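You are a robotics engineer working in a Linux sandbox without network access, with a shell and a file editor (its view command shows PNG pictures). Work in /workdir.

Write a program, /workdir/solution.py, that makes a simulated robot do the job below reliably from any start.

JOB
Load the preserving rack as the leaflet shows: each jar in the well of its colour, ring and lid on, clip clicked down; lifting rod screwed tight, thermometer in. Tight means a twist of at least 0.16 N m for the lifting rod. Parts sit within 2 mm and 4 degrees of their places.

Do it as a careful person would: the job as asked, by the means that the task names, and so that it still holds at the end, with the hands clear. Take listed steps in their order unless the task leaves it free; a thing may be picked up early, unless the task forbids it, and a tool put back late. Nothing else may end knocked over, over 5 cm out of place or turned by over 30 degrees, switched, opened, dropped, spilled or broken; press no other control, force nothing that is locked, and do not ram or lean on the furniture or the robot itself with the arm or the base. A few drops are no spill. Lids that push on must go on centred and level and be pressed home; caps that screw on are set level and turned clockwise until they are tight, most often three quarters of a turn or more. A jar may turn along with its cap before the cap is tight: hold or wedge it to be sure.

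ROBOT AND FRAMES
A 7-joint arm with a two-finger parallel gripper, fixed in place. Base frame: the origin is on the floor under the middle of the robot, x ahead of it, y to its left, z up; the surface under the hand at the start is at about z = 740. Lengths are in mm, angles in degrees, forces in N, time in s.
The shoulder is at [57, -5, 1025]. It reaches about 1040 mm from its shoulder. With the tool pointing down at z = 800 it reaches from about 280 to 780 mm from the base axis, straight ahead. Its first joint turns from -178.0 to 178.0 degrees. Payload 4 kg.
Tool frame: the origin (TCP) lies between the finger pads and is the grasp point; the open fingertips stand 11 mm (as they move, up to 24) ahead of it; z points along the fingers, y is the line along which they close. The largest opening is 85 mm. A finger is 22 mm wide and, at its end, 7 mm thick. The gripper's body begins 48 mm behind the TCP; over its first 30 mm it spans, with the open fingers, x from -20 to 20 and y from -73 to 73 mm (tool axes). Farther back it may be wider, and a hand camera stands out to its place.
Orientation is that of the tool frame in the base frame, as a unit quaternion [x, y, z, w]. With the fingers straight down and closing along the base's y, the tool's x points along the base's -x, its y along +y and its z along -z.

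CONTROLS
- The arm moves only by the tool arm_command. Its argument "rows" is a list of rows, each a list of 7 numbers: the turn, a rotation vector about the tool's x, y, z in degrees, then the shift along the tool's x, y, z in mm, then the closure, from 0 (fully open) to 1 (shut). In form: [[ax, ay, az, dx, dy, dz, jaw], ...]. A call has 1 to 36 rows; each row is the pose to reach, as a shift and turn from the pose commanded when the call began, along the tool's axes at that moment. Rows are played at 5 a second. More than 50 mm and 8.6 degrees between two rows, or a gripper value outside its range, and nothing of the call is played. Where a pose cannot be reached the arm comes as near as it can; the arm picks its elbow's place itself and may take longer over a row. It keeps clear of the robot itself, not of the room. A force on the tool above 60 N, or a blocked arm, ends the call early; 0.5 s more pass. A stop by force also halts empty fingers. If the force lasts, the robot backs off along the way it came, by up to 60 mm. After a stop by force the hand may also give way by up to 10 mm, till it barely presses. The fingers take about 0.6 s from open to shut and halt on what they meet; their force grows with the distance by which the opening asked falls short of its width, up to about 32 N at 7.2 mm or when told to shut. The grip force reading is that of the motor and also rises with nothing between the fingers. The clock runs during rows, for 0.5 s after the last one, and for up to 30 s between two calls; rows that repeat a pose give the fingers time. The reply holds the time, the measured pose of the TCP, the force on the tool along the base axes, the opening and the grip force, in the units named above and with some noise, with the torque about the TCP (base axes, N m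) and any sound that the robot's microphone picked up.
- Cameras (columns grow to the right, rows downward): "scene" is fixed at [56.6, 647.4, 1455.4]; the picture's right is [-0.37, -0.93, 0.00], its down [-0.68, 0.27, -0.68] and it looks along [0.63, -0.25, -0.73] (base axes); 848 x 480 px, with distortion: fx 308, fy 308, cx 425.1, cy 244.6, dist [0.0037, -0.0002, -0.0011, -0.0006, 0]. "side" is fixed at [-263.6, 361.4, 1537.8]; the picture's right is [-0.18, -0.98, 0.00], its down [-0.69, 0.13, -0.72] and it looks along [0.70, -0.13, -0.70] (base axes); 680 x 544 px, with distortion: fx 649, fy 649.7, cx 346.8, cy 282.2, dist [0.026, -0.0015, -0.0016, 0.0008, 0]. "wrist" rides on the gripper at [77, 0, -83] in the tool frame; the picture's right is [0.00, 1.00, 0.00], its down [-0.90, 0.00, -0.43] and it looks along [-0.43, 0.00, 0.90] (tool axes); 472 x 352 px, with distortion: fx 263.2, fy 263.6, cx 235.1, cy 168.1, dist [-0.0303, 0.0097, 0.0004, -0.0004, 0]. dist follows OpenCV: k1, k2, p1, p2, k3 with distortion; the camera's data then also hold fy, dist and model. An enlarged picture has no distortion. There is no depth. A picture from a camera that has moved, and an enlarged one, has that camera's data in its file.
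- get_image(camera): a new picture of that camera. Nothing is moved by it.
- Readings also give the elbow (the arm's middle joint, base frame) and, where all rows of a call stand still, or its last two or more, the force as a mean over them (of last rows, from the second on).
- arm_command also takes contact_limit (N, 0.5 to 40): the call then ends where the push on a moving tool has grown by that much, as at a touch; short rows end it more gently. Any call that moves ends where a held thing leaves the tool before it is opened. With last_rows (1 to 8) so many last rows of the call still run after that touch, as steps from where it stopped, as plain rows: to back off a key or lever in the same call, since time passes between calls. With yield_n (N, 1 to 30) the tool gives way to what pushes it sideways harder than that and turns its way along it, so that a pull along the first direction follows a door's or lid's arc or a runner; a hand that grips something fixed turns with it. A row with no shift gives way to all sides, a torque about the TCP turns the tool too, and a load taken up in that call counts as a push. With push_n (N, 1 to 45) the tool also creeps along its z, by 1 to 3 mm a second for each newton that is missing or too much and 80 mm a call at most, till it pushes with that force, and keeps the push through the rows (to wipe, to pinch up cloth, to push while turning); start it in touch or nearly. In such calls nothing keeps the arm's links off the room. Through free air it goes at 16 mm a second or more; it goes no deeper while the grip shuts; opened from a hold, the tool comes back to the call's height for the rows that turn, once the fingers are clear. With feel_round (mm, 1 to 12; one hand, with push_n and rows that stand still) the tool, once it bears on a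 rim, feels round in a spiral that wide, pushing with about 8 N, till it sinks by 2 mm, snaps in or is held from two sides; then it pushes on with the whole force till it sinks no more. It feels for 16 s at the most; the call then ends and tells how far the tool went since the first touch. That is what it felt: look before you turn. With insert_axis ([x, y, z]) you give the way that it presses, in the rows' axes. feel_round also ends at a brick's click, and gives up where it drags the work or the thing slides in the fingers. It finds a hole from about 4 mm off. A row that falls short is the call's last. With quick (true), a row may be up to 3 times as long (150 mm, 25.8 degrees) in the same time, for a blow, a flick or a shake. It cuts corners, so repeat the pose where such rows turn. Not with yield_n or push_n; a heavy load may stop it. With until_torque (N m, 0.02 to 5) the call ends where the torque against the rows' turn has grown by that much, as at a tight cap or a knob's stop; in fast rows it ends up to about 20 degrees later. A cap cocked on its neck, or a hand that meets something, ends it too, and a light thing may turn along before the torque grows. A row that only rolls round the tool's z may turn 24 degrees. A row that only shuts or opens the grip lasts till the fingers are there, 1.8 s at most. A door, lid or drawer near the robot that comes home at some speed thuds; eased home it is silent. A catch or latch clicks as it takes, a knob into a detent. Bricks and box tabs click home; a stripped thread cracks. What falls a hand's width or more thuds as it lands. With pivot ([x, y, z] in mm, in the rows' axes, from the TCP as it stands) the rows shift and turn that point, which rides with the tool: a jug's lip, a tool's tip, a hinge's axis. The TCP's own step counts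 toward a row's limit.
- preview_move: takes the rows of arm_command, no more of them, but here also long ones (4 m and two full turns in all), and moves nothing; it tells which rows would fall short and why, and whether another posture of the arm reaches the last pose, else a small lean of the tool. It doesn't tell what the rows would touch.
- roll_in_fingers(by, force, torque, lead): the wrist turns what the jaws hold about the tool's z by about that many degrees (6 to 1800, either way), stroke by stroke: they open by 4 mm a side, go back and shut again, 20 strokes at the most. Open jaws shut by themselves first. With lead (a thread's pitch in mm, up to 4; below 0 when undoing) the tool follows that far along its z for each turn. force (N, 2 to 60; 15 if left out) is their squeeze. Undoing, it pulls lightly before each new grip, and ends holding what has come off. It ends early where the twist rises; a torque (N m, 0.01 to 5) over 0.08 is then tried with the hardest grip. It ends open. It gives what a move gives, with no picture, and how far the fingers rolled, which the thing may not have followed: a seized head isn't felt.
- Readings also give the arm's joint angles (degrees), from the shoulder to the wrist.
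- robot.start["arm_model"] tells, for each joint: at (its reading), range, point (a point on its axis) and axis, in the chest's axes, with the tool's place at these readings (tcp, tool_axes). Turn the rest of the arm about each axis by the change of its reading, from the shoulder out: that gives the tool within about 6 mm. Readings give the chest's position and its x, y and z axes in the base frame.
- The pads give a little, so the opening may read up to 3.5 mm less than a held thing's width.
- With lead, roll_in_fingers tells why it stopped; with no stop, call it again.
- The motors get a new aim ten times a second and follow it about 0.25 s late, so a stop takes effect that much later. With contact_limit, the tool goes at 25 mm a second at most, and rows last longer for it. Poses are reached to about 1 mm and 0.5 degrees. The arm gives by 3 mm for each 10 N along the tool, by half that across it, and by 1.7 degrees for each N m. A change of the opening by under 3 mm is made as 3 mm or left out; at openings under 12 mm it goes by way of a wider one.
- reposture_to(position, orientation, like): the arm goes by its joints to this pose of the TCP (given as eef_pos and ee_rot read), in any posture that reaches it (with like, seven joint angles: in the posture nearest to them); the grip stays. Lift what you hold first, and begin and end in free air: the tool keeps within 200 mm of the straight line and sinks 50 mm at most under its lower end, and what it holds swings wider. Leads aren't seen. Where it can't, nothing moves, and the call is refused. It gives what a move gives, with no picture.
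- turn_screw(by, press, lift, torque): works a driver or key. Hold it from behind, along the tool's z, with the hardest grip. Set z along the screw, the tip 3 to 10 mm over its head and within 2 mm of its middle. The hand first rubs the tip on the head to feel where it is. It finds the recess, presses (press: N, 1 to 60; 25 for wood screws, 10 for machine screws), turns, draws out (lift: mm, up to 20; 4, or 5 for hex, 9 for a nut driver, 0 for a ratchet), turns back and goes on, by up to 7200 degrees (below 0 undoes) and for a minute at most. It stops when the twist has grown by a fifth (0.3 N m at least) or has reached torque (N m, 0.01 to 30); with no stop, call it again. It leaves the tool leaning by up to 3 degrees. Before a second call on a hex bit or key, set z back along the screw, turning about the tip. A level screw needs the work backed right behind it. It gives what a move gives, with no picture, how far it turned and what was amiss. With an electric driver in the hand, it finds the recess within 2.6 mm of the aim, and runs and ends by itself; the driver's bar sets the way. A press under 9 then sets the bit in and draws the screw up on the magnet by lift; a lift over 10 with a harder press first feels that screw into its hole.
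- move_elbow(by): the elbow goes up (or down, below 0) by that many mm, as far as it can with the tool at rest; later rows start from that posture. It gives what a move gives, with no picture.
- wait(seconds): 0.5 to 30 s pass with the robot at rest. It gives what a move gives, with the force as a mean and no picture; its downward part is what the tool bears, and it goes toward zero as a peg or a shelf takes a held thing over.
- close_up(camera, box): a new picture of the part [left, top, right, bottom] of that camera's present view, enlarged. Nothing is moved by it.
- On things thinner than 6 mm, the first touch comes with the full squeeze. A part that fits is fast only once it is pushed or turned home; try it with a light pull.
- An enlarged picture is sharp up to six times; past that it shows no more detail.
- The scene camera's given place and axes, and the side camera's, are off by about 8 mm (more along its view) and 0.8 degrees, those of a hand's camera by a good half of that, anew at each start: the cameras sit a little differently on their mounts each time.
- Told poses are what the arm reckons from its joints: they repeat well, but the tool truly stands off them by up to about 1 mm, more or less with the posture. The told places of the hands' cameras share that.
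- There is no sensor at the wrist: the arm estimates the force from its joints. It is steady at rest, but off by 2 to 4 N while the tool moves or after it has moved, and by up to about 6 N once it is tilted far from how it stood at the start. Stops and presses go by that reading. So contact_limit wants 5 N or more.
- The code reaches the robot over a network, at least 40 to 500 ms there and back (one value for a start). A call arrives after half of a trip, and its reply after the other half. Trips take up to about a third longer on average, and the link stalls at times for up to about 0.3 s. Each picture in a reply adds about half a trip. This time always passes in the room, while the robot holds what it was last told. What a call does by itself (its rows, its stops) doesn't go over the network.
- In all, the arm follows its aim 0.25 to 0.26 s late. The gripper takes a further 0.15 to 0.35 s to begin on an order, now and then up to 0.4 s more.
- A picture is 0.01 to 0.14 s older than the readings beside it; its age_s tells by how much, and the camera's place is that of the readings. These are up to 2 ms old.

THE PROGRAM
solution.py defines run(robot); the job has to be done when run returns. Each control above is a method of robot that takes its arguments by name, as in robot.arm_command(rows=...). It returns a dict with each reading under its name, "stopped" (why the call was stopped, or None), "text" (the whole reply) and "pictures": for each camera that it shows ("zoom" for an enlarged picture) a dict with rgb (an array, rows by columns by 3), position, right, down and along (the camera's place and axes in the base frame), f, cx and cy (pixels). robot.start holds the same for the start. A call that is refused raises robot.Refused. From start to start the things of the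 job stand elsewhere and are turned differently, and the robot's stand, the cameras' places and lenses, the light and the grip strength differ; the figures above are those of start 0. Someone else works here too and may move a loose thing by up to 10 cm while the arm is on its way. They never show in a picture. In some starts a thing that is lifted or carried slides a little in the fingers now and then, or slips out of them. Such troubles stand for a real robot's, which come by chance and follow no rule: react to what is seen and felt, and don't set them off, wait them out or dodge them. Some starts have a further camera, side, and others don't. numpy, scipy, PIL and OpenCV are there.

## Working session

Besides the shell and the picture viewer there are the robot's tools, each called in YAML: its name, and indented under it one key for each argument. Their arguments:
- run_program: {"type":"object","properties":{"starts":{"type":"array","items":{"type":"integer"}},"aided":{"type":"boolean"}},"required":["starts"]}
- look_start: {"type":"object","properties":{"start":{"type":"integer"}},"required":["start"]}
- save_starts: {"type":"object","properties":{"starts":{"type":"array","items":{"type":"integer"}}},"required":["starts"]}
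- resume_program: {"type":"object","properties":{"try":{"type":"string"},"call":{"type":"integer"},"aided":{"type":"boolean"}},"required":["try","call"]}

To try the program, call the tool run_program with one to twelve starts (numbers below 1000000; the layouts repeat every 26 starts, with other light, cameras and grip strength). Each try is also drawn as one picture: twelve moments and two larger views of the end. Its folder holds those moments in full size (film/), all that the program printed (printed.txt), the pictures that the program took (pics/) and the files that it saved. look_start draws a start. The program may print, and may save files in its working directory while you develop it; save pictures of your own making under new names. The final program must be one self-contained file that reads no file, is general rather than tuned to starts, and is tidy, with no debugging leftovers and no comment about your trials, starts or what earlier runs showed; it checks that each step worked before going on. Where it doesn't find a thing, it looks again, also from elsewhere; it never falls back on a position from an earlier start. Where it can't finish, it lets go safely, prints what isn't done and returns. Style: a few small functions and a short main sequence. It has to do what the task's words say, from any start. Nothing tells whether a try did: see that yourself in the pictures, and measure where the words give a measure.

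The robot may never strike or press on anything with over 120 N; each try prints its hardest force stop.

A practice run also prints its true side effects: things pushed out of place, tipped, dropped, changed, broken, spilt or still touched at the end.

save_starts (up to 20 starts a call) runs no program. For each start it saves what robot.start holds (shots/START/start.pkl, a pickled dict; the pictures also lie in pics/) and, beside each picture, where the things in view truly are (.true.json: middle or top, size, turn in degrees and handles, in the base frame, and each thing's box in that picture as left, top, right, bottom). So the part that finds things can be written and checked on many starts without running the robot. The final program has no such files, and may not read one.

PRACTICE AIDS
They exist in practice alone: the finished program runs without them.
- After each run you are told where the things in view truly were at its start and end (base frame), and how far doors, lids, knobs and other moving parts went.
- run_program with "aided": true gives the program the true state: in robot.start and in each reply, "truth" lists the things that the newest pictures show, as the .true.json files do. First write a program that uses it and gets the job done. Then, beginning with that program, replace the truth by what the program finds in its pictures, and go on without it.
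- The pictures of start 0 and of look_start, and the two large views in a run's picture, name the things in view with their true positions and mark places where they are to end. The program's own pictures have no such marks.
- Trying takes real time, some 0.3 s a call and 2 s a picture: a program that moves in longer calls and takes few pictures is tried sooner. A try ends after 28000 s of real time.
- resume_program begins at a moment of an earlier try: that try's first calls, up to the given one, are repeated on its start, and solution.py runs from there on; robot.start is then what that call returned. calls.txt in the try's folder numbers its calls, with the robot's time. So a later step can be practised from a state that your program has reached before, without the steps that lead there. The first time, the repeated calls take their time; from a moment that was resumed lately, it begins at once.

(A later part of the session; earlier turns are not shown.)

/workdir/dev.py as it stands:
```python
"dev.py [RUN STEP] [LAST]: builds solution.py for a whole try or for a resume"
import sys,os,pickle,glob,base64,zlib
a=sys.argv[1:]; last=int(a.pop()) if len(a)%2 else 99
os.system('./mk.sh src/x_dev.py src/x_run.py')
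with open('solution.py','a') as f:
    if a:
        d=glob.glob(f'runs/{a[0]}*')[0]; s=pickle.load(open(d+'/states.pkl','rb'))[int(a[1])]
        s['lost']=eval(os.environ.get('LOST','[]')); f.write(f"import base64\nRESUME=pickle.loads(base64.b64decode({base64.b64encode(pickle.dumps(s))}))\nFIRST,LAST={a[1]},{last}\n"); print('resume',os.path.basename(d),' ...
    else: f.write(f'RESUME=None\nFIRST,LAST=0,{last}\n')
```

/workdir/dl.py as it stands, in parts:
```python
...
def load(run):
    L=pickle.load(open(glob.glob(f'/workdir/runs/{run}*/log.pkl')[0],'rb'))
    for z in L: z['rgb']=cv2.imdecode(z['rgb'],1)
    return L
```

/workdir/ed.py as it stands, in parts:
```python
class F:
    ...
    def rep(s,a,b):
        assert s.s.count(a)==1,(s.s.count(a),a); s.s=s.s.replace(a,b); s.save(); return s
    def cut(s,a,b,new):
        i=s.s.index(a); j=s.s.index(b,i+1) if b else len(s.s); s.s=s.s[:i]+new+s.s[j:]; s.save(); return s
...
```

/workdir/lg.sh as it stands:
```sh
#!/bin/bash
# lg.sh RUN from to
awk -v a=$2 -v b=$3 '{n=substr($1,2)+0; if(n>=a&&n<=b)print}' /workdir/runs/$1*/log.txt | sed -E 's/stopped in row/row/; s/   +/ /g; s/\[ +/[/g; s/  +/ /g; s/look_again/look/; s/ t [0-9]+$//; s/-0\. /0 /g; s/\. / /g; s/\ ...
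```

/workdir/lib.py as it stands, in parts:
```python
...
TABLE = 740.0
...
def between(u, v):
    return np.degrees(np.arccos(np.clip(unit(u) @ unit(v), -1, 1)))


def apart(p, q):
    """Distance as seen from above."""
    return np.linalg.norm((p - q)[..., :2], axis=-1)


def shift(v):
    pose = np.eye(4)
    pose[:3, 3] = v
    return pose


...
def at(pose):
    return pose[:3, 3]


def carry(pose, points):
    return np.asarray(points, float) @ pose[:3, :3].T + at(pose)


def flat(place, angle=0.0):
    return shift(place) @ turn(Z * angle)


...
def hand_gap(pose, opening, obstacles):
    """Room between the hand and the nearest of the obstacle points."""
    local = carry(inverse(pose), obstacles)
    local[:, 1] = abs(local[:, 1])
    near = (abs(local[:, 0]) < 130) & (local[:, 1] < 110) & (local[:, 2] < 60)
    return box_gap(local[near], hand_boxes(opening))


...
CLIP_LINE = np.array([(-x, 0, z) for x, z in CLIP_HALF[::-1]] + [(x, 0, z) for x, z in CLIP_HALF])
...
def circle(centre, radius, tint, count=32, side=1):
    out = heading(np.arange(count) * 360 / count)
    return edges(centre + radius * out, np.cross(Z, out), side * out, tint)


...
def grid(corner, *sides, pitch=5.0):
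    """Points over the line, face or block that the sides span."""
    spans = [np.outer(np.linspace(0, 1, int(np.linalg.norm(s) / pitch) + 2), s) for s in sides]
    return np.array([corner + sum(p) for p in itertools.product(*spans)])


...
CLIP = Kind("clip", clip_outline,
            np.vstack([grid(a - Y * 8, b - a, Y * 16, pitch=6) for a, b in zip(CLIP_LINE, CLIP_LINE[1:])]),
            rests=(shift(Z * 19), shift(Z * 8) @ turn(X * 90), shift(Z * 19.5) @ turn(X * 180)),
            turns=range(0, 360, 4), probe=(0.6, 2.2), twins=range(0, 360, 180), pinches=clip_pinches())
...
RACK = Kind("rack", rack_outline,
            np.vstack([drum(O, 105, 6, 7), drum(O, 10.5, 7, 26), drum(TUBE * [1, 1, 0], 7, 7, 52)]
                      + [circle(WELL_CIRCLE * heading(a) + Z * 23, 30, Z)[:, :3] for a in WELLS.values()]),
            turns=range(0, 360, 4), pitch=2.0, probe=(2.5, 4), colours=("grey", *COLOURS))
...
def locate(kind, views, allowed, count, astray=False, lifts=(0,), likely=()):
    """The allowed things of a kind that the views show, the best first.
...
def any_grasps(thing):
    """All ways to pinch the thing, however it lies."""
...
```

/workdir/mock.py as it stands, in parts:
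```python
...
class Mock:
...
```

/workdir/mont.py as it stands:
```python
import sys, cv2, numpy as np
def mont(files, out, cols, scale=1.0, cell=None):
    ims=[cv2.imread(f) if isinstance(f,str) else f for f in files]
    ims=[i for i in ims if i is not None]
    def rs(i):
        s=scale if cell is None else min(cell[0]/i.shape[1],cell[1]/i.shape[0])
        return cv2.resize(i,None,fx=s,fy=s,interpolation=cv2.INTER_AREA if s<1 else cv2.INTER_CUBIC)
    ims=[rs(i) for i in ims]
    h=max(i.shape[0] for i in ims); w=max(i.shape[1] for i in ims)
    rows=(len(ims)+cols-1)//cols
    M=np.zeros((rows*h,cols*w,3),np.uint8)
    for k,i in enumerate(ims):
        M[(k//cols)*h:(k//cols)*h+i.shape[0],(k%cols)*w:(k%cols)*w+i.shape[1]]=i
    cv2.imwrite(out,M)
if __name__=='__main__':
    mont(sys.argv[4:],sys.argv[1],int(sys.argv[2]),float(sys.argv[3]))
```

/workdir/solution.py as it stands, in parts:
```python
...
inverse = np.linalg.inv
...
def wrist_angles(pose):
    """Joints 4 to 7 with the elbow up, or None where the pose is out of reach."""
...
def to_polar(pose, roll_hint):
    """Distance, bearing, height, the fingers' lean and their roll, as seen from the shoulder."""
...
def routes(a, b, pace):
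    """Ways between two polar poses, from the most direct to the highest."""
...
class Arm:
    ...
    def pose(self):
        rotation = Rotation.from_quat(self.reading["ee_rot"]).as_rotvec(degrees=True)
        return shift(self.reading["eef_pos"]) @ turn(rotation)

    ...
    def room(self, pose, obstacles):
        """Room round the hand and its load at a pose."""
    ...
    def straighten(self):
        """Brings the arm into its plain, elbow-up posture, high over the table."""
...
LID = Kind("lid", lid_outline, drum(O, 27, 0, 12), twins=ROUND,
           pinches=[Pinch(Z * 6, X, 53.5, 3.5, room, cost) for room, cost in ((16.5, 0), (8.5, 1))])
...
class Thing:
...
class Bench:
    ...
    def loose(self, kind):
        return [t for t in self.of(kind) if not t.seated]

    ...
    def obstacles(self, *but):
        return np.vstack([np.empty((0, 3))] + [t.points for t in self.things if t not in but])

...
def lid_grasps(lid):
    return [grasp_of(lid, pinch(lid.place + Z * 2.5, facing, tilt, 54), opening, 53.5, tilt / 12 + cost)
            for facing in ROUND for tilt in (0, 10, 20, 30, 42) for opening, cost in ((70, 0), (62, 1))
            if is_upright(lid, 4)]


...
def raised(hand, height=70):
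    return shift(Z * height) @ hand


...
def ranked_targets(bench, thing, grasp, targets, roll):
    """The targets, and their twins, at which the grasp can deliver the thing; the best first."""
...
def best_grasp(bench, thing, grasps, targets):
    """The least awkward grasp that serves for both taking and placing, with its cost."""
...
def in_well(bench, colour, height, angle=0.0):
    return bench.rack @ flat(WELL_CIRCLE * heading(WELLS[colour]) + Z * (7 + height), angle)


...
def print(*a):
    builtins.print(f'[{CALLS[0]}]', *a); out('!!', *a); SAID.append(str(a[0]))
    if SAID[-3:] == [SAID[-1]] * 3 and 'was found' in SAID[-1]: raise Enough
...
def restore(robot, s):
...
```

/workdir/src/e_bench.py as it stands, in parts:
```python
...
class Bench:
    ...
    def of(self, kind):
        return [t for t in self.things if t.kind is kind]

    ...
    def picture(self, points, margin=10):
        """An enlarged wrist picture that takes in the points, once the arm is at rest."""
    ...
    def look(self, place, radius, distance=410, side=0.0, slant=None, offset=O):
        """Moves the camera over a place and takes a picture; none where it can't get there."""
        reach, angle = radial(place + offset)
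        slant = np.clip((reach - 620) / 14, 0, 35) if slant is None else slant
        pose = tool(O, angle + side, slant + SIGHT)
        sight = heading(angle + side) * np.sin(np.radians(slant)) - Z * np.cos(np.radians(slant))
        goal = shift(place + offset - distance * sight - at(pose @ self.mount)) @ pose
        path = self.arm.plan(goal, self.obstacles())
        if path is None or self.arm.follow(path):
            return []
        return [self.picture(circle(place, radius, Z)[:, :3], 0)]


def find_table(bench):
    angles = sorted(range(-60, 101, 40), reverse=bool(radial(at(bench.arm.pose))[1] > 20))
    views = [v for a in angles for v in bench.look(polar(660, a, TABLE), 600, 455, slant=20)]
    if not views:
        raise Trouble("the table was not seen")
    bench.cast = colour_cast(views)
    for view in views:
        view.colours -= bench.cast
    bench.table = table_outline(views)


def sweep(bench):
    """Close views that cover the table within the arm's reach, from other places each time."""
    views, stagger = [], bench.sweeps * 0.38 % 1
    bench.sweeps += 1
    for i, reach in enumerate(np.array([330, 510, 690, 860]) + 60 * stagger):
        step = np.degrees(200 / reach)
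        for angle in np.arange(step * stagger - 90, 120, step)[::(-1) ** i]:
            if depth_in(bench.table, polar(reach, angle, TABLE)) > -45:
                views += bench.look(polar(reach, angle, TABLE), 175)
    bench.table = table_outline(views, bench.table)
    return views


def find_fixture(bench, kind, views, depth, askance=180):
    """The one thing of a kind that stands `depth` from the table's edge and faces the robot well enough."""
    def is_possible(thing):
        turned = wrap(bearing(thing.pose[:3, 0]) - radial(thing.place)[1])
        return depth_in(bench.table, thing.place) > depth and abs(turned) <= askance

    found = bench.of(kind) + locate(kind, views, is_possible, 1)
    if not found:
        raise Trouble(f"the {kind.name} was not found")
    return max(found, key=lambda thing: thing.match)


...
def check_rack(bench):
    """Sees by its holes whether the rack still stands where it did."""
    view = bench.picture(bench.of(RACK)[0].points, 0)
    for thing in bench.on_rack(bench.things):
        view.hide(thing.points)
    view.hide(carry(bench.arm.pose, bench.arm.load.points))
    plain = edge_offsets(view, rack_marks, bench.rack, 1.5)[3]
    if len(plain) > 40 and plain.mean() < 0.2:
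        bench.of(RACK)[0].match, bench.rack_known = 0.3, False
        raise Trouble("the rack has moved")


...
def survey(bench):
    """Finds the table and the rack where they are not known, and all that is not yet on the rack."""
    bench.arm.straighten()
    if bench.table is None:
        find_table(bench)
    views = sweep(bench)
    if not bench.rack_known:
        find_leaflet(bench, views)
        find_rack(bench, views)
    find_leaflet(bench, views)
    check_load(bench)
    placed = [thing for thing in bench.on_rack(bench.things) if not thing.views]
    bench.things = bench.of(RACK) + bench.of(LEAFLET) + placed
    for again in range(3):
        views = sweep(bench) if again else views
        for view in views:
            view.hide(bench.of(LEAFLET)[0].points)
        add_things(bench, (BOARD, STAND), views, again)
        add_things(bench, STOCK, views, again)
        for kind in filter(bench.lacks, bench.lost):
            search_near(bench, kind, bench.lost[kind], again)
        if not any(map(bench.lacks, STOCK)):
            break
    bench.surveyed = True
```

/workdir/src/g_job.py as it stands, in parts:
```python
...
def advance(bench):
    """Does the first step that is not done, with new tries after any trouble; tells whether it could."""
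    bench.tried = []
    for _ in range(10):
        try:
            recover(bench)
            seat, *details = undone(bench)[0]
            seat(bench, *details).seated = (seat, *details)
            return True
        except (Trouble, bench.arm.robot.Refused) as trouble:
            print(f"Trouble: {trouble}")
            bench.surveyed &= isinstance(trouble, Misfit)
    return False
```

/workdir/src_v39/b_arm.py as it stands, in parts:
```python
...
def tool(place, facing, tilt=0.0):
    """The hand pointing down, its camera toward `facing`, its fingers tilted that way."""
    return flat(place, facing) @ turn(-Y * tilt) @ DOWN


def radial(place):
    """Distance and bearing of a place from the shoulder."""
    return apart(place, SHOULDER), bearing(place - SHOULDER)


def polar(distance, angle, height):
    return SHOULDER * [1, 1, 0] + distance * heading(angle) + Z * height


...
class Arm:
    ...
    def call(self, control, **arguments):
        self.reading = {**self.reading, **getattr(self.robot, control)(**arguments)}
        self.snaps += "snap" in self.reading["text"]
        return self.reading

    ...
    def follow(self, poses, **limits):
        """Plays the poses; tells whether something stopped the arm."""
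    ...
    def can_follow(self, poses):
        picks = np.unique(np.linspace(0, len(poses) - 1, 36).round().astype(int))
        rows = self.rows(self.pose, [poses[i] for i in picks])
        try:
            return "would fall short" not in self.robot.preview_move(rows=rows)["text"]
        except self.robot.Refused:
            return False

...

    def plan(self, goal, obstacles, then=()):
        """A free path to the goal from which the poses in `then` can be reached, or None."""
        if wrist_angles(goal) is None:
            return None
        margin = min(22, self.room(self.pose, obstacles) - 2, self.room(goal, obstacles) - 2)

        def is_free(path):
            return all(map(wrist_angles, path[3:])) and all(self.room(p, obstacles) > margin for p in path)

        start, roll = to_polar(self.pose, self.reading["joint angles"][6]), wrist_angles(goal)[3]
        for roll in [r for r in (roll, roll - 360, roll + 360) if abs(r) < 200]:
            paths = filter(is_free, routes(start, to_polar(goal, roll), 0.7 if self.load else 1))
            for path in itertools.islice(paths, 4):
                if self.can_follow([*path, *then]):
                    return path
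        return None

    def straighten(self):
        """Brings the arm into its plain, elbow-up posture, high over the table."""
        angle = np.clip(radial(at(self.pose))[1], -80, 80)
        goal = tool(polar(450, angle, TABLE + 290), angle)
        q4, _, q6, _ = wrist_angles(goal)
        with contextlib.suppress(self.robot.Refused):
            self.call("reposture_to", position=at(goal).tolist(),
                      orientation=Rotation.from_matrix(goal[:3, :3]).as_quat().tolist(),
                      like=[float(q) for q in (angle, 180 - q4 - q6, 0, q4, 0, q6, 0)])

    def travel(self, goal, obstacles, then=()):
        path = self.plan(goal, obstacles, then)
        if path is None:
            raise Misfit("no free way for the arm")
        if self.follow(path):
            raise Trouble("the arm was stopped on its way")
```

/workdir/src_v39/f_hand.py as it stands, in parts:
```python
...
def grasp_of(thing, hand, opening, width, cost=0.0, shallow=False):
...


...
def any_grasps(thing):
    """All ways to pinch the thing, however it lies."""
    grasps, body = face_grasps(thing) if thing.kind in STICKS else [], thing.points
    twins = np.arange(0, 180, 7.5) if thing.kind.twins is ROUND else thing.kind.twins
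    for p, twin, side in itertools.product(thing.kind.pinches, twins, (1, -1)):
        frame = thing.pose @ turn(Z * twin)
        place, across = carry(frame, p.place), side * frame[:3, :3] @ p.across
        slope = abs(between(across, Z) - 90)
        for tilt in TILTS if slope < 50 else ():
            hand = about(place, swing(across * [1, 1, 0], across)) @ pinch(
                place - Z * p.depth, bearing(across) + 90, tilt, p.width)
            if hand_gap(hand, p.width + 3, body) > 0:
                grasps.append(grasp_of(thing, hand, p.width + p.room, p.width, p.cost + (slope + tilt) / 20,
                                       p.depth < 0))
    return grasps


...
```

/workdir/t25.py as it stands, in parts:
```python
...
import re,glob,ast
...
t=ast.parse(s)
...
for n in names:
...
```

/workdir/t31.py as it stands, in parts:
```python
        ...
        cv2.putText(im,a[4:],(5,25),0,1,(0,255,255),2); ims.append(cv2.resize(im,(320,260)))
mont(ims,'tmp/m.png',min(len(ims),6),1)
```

```bash
cd /workdir; cat runs/040_start71/pics/000_scene.json | head -c 600; echo; cat > t34.py <<'P'
"t34.py RUN...: first minus last film frame, to see fixtures that moved"
import sys,glob,cv2,numpy as np
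from mont import mont
ims=[]
for r in sys.argv[1:]:
    f=sorted(glob.glob(r+'/film/*.png')); a,b=(cv2.imread(x) for x in (f[0],f[-1]))
    g=lambda x:cv2.cvtColor(x,cv2.COLOR_BGR2GRAY)
    im=cv2.merge([g(a),g(a),g(b)]); im=cv2.resize(im,(480,272),interpolation=cv2.INTER_AREA)
    cv2.putText(im,r[5:],(5,18),0,.6,(0,255,255),2); ims.append(im)
mont(ims,'tmp/m.png',4,1)
P
python t34.py runs/038_start* runs/040_start*
```

```text
{"position": [403.5, -641.8, 1297.6], "right": [0.9189, -0.3945, 0.0], "down": [-0.2063, -0.4806, -0.8523], "along": [0.3362, 0.7832, -0.5231], "f": 377.0, "cx": 425.1, "cy": 244.6, "fy": 377.0, "dist": [0.0037, -0.0002, -0.0011, -0.0006, 0], "model": "radial", "age_s": 0.098}
```

View /workdir/tmp/m.png

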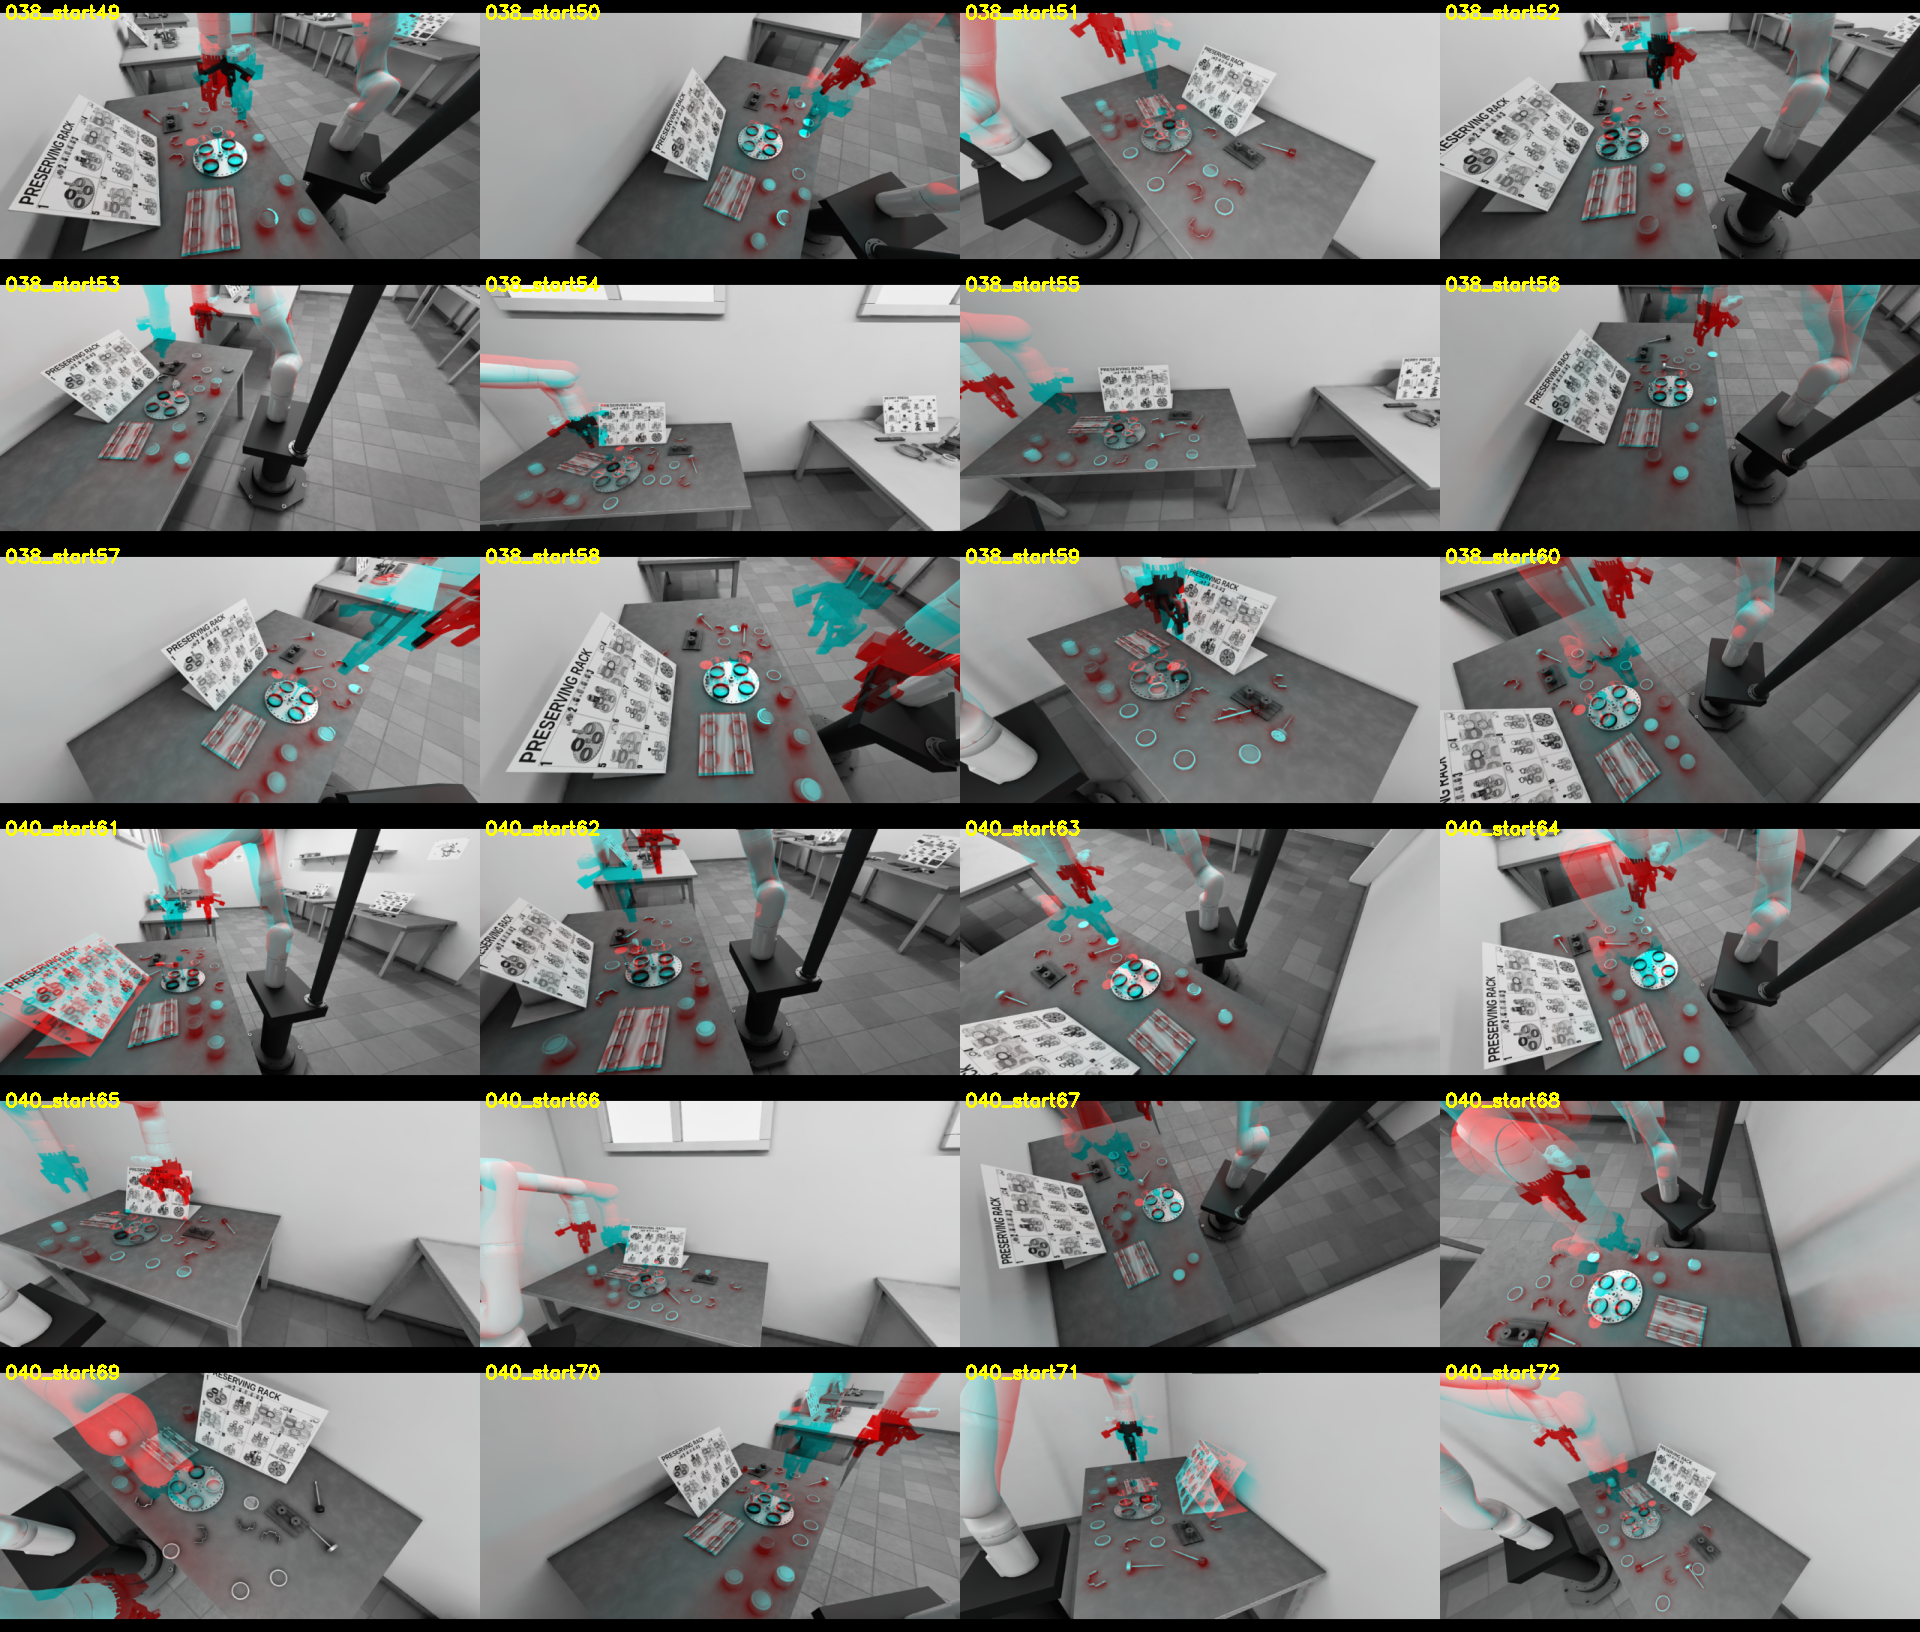

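```bash
cd /workdir; cat > t35.py <<'P'
import pickle,mock,numpy as np, solution as S
from solution import *
s=pickle.load(open('runs/040_start61/states.pkl','rb'))[12]
m=mock.Mock(9,S); b=S.restore(m,s); b.arm.straighten(); arm=b.arm
lid=b.loose(LID)[0]; tg=in_well(b,'yellow',58)
c,g=best_grasp(b,lid,lid_grasps(lid),[tg]); h=lid.pose@g.pose; print(c,to_polar(h,0).round())
m.T=raised(h); arm.reading={**arm.reading,**m.rd()}; arm.opening=0; arm.reading['width']=53.7
arm.load=Thing(LID,inverse(h)@lid.pose); ob=b.obstacles(lid)
print('room',arm.room(arm.pose,ob))
for _,t in ranked_targets(b,lid,g,[tg],arm.reading['joint angles'][6])[:2]:
    goal=raised(t@inverse(arm.load.pose),45); print(to_polar(goal,0).round(),arm.room(goal,ob))
    for p in routes(to_polar(arm.pose,arm.reading['joint angles'][6]),to_polar(goal,wrist_angles(goal)[3]),.7):
        print(all(map(wrist_angles,p[3:])),[round(arm.room(q,ob)) for q in p][:16])
P
python t35.py
```

```text
[481] 5.841646950157386 [800. -24. 766.  24. -18.  54.]
[481] room 11.683930983842878
[481] [508. -20. 876.  23. -20.  49.] 30.55422337625805
[481] True [5, 2, -4, 14, 31, 37, 29, 25, 27, 31]
[481] True [8, 7, 9, 12, 31, 33, 20, 7, -3, 2, 18, 22, 26, 30, 34, 31]
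[481] True [8, 7, 9, 12, 31, 33, 20, 7, -3, 2, 18, 22, 26, 30, 34, 31]
[481] True [9, 10, 8, 9, 4, 21, 37, 42, 34, 30, 30, 31]
[481] True [9, 10, 11, 12, 9, 25, 45, 43, 35, 27, 17, 15, 18, 22, 26, 30]
[481] True [8, 7, 8, 18, 39, 38, 31, 24, 17, 15, 18, 22, 26, 30, 34, 31]
[481] True [9, 13, 16, 12, 7, 19, 35, 50, 66, 73, 67, 67, 59, 50, 31]
[481] True [9, 13, 16, 14, 15, 21, 40, 61, 68, 65, 57, 45, 46, 47, 53, 55]
[481] True [8, 7, 8, 25, 48, 53, 53, 50, 45, 46, 47, 48, 48, 47, 45, 36]
[481] False [7, 13, 16, 17, 19, 19, 36, 53, 69, 85, 100, 100, 100, 100, 77, 59]
[481] False [7, 13, 16, 17, 23, 22, 40, 59, 81, 100, 100, 100, 88, 85, 76, 79]
[481] True [8, 8, 10, 22, 46, 70, 76, 82, 90, 88, 85, 76, 70, 64, 58, 51]
[481] False [7, 13, 16, 18, 23, 31, 20, 37, 53, 70, 87, 100, 100, 100, 100, 100]
[481] False [7, 13, 16, 18, 23, 31, 24, 39, 58, 79, 100, 100, 100, 100, 100, 100]
[481] True [8, 11, 11, 31, 56, 82, 100, 100, 100, 100, 100, 100, 99, 89, 78, 65]
[481] False [7, 13, 16, 18, 24, 31, 31, 31, 42, 58, 75, 92, 100, 100, 100, 100]
[481] False [7, 13, 16, 18, 24, 31, 31, 31, 42, 61, 81, 100, 100, 100, 100, 100]
[481] True [9, 8, 14, 22, 44, 68, 91, 100, 100, 100, 100, 100, 100, 100, 100, 100]
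[481] [507. -20. 876.  17. -25.  34.] 30.364767870188416
[481] True [5, 1, -2, 13, 29, 44, 32, 29, 27, 30]
[481] True [8, 7, 9, 12, 31, 33, 20, 7, -3, -2, 3, 10, 18, 22, 26, 30]
[481] True [8, 7, 9, 12, 31, 33, 20, 7, -3, -2, 3, 10, 18, 22, 26, 30]
[481] True [9, 10, 9, 8, 4, 20, 36, 48, 38, 34, 30, 30]
[481] True [9, 10, 11, 12, 9, 25, 45, 43, 35, 27, 17, 16, 16, 17, 18, 22]
[481] True [8, 7, 8, 18, 39, 38, 31, 24, 17, 16, 16, 17, 18, 22, 26, 30]
[481] True [9, 13, 16, 12, 9, 17, 34, 50, 65, 68, 67, 67, 55, 49, 30]
[481] True [9, 13, 16, 14, 15, 21, 40, 61, 68, 65, 57, 45, 46, 47, 46, 47]
[481] True [8, 7, 8, 25, 48, 53, 53, 50, 45, 46, 47, 46, 47, 47, 48, 46]
[481] False [7, 13, 16, 17, 20, 18, 34, 52, 67, 83, 97, 100, 100, 100, 77, 53]
[481] False [7, 13, 16, 17, 23, 22, 40, 59, 81, 100, 100, 100, 88, 87, 88, 84]
[481] True [8, 8, 10, 22, 46, 70, 76, 82, 90, 88, 87, 88, 84, 81, 75, 69]
[481] False [7, 13, 16, 18, 23, 31, 20, 35, 52, 69, 84, 99, 100, 100, 100, 100]
[481] False [7, 13, 16, 18, 23, 31, 24, 39, 58, 79, 100, 100, 100, 100, 100, 100]
[481] True [8, 11, 11, 31, 56, 82, 100, 100, 100, 100, 100, 100, 100, 100, 100, 96]
[481] False [7, 13, 16, 18, 24, 31, 31, 31, 41, 57, 74, 91, 100, 100, 100, 100]
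[481] False [7, 13, 16, 18, 24, 31, 31, 31, 42, 61, 81, 100, 100, 100, 100, 100]
[481] True [9, 8, 14, 22, 44, 68, 91, 100, 100, 100, 100, 100, 100, 100, 100, 100]
```

```bash
cd /workdir; cp -r src src_v40; python - <<'P'
from ed import F
f=F('b_arm.py')
f.cut('    def plan(self','    def travel(self','''    def plan(self, goal, obstacles, then=()):
        """A free path to the goal from which the poses in `then` can be reached, or None.

        Near a tight end the path may be tight as well; if it can, it gains room with the distance.
        """
        if wrist_angles(goal) is None:
            return None
        ends = np.array([at(self.pose), at(goal)])
        rooms = np.array([self.room(end, obstacles) for end in (self.pose, goal)])
        least = np.minimum(rooms - 2, 0.6 * rooms)

        def is_free(path, gain):
            return all(map(wrist_angles, path[3:])) and all(
                self.room(p, obstacles) > min(22, *(least + gain * apart(ends, at(p)))) for p in path)

        start, roll = to_polar(self.pose, self.reading["joint angles"][6]), wrist_angles(goal)[3]
        rolls = [r for r in (roll, roll - 360, roll + 360) if abs(r) < 200]
        for gain, roll in itertools.product((0.12, 0), rolls):
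            paths = routes(start, to_polar(goal, roll), 0.7 if self.load else 1)
            for path in itertools.islice((path for path in paths if is_free(path, gain)), 4):
                if self.can_follow([*path, *then]):
                    return path
        return None

    def straighten(self, obstacles):
        """Goes high over the table and brings the arm into its plain, elbow-up posture there."""
        angle = np.clip(radial(at(self.pose))[1], -80, 80)
        goal = tool(polar(450, angle, TABLE + 290), angle)
        q4, _, q6, _ = wrist_angles(goal)
        with contextlib.suppress(self.robot.Refused):
            self.follow(self.plan(goal, obstacles) or [])
            self.call("reposture_to", position=at(goal).tolist(),
                      orientation=Rotation.from_matrix(goal[:3, :3]).as_quat().tolist(),
                      like=[float(q) for q in (angle, 180 - q4 - q6, 0, q4, 0, q6, 0)])

''')
f=F('e_bench.py')
f.cut('''        goal = shift(place + offset - distance''','''

def find_table''','''        obstacles = self.obstacles()
        for farther in (0, 25, 50, 75):
            goal = shift(place + offset - (distance + farther) * sight - at(pose @ self.mount)) @ pose
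            path = self.arm.plan(goal, obstacles) if self.arm.room(goal, obstacles) > 22 else None
            if path:
                return [] if self.arm.follow(path) else [self.picture(circle(place, radius, Z)[:, :3], 0)]
        return []
''')
f.rep('''    """Close views that cover the table within the arm's reach, from other places each time."""
''','''    """Close views that cover the table within the arm's reach, from other places each time.

    The far ones are taken from over the leaflet's height; the nearest wind up the shoulder.
    """
''')
f.rep('''                views += bench.look(polar(reach, angle, TABLE), 175)
''','''                views += bench.look(polar(reach, angle, TABLE), 175, 410 + max(reach - 700, 0) / 4)
        if i == 0:
            bench.arm.straighten(bench.obstacles())
''')
f.rep('''    found = bench.of(kind) + locate(kind, views, is_possible, 1)
''','''    found = locate(kind, views, is_possible, 1, likely=[t.pose for t in bench.of(kind)]) or bench.of(kind)
''')
f.rep("    return max(found, key=lambda thing: thing.match)\n","    return found[0]\n")
f.rep("        bench.of(RACK)[0].match, bench.rack_known = 0.3, False\n","        bench.rack_known = False\n")
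f.rep("    bench.arm.straighten()\n","    bench.arm.straighten(bench.obstacles())\n")
f=F('g_job.py')
f.rep("    arm.straighten()\n","    arm.straighten(bench.obstacles())\n")
f.rep("    for _ in range(10):\n        try:","    for tries in range(10):\n        try:")
f.rep("isinstance(trouble, Misfit)\n","isinstance(trouble, Misfit) and tries % 3 < 2\n")
P
sed -i 's/b.arm.straighten()/b.arm.straighten(b.obstacles())/' t4.py t16.py t35.py; python dev.py; ./smoke.sh; python t25.py; time python t4.py 040_start61 040_start71 040_start69
```

```text
[4] CRASH KeyError('smoke ok')
unused run
[(16, 'wrist_angles'), (17, 'guesses'), (17, 'look_again'), (17, 'screw_tight'), (18, 'add_things'), (19, 'approach'), (19, 'find_rack'), (20, 'slide_ring'), (23, 'edge_offsets'), (23, 'locate'), (23, 'plan'), (24, 'survey')]
9 ok 366
19 ok 376
17 FAILS at 12 seat_lid no lid was found
real	1m9.182s
user	1m6.629s
sys	0m0.463s
```

```bash
cd /workdir; (OMP_NUM_THREADS=1 python t4.py 038_start{49,50,51,52,53,54,55,56,57,58,59,60} > tmp/d1.txt 2>&1 &) ; OMP_NUM_THREADS=1 python t4.py 040_start{62,63,64,65,66,67,68,70,72} 034_start{43,47,48} > tmp/d2.txt 2>&1; sleep 20; cat tmp/d1.txt tmp/d2.txt | tr '\n' ';'
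```

```text
10 ok 376;11 ok 378;12 ok 353;13 ok 366;14 ok 379;15 ok 364;16 ok 391;18 ok 379;20 ok 381;17 ok 390;21 ok 387;22 ok 332;
```

```bash
cd /workdir; sleep 30; cat tmp/d1.txt | tr '\n' ';'; ./lg.sh 040_start63 826 1000 | grep -v check_load | cut -c1-160 | head -24
```

```text
23 ok 368;24 ok 379;25 ok 390;0 ok 390;1 ok 377;2 ok 374;3 ok 354;RAKE;4 ok 397;5 ok 379;RAKE;6 ok 373;7 ok 376;RAKE;8 ok 360;[826] arm_ [842.6, 46.9, 773.3] F [-0.8, 0.5, -1.7] w 17.7 row 1: TOUCH 
[826] !! Trouble: the hand met something at the clip
[828] repo [509.0, 27.6, 1030.4] F [-2.7, -0.3, 1.3] w 17.7 [2.9, 20.2, -0.6, 84.6, 0.1, 75.1, -0.2]
[928] found 0 57s clip 867,51,748:0.96 therm 944,274,761:0.92 lifti 632,114,756:0.90 
[928] approach clip polar [797 3 764 25 -25 45] open 70.2825905587154 cost 4.8
[932] look #172 clip m 0.92 d [0.2 -0.6 0 ] [0 0 -0.1] [867.5 50.3 748 ] yaw 0.9 tilt 90.0 
[932] look #172 clip m 0.89 d [-0.1 0.2 0 ] [0 0 0.1] [867.4 50.5 748 ] yaw 0.9 tilt 90.0 
[937] width 56.8
[942] arm_ [649.9, -61.4, 764.3] F [-3.5, 2.6, 2.0] w 56.8 row 2: TOUCH 
[942] lower [593 -6 765 26 -23 48] err [0.4 -0.5 -0.4] [-0.2 0 -0.1]
[944] approach clip polar [606 -6 763 45 1 91] open 76 cost 0.0
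[948] look #173 clip m 0.88 d [1.6 0.8 0 ] [0 0 3.2] [664.2 -59.2 748 ] yaw -2.5 tilt 90.0 
[953] width 60.7
[958] arm_ [614.5, -31.1, 767.7] F [-4.8, 3.1, 3.8] w 60.7 row 2: TOUCH 
[958] lower [555 -3 767 45 1 -88] err [0.2 -0.1 1.1] [0.2 -0.3 -0.1]
[960] approach clip polar [555 -2 794 0 0 0] open 32 cost 0.0
[964] look #174 clip m 0.99 d [-0.9 0.6 0 ] [0 0 0] [615.9 -16.4 759 ] yaw 178.4 tilt 0.0 
[969] width 16.1
[973] rackcheck #175 n 120 plain 0.97
[976] arm_ [501.9, 280.5, 849.0] F [-3.7, -0.7, 2.2] w 16.1 row 2: TOUCH 
[976] lower [523 32 845 0 0 -78] err [0.4 0.6 4 ] [0.2 -0.5 -0.2]
[980] arm_ [502.2, 280.5, 847.2] F [-3.8, -0.8, 22.1] w 16.1 heard: snap 
[983] STEP 16 seat_rod
[983] approach lifting rod polar [554 11 771 0 0 9] open 20 cost 0.0
```

```bash
cd /workdir; cat > t36.py <<'P'
from lib import *
np.set_printoptions(suppress=True,precision=1,linewidth=200)
for k,rest in enumerate(CLIP.rests):
    t=Thing(CLIP,flat(np.array([500,0,TABLE]))@rest); body=carry(t.pose,np.vstack([grid(a - Y * 8, b - a, Y * 16, pitch=1) for a, b in zip(CLIP_LINE, CLIP_LINE[1:])]))
    d={}
    for g in any_grasps(t):
        h=t.pose@g.pose; d.setdefault((round(g.width),round(g.opening)),set()).add((round(between(h[:3,2],-Z)),float(round(min(hand_gap(h@shift(-Z*b),g.opening,body) for b in (0,5,10,20)),1))))
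    print(k); [print('  ',a,sorted(b)) for a,b in d.items()]
P
python t36.py
```

```text
0
   (60, 76) [(0, 9.3), (10, 9.3), (20, 9.3), (35, 9.3), (45, 9.3), (52, 9.3), (58, 9.3)]
   (60, 68) [(0, 5.3), (10, 5.3), (20, 5.3), (35, 5.3), (45, 5.3), (52, 5.3), (58, 5.3)]
   (66, 79) [(24, 7.0), (26, 7.0), (31, 7.0), (42, 7.0), (50, 7.0), (56, 7.0), (61, 7.0)]
   (57, 70) [(42, 7.0), (43, 7.0), (46, 7.0), (53, 7.0), (58, 7.0), (63, 6.8), (67, 6.9)]
   (16, 26) [(0, 5.0), (10, 5.0), (20, 5.0), (35, 5.0), (45, 5.0), (52, 5.0), (58, 5.0)]
1
   (60, 76) [(0, 8.4), (10, 7.3), (10, 8.5), (20, 7.3), (20, 8.4), (35, 7.3), (45, 7.3), (45, 8.4), (52, 7.3), (52, 9.3), (58, 7.3), (58, 9.3)]
   (60, 68) [(0, 5.3), (10, 5.0), (10, 5.3), (20, 4.3), (20, 5.3), (35, 3.7), (35, 4.3), (45, 3.3), (45, 5.0), (52, 3.3), (52, 5.3), (58, 3.3), (58, 5.3)]
   (66, 79) [(0, 7.0), (10, 7.0), (20, 7.0), (35, 7.0), (45, 7.0), (52, 7.0), (58, 7.0)]
   (57, 70) [(0, 4.7), (10, 3.5), (10, 5.0), (20, 2.6), (20, 5.0), (35, 2.5), (35, 4.2), (45, 2.3), (45, 4.6), (52, 5.9), (58, 7.0)]
   (10, 18) [(0, 5.1), (10, 3.3), (10, 5.1), (20, 1.9), (20, 4.8), (35, 1.1), (35, 2.7), (45, 0.4), (45, 2.4), (52, 1.6)]
2
   (60, 76) [(0, 7.3), (10, 7.3), (20, 7.3), (35, 7.3), (45, 7.3), (52, 7.3), (58, 7.3)]
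   (60, 68) [(0, 3.3), (10, 3.3), (20, 3.3), (35, 3.3), (45, 3.3), (52, 3.3), (58, 3.3)]
   (66, 79) [(24, 7.0), (26, 7.0), (31, 7.0), (42, 7.0), (50, 7.0), (56, 7.0), (61, 7.0)]
   (16, 26) [(0, 5.0), (10, 5.0), (20, 5.0), (35, 5.0), (45, 5.0), (52, 5.0), (58, 5.0)]
```

```bash
cd /workdir; python - <<'P'
from ed import F
f=F('f_hand.py')
f.rep('''                grasps.append(grasp_of(thing, hand, p.width + p.room, p.width, p.cost + (slope + tilt) / 20,
                                       p.depth < 0))
''','''                cost = p.cost + (slope + tilt) / 20 + max(0, 3.5 - hand_gap(hand, p.width + p.room, body))
                grasps.append(grasp_of(thing, hand, p.width + p.room, p.width, cost, p.depth < 0))
''')
P
python dev.py; ./smoke.sh; python t25.py | head -3; (OMP_NUM_THREADS=1 python t4.py 038_start{56,58,60} > tmp/d1.txt 2>&1 &) ; OMP_NUM_THREADS=1 python t4.py 040_start{62,63,68,70}; sleep 10; cat tmp/d1.txt
```

```text
[4] CRASH KeyError('smoke ok')
unused run
[(16, 'wrist_angles'), (17, 'guesses'), (17, 'look_again'), (17, 'screw_tight'), (18, 'add_things'), (19, 'approach'), (19, 'find_rack'), (20, 'slide_ring'), (23, 'edge_offsets'), (23, 'locate'), (23, 'plan'), (24, 'survey')]
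10 ok 376
11 ok 378
16 ok 391
18 ok 379
RAKE
4 ok 397
RAKE
6 ok 373
RAKE
8 ok 360
```

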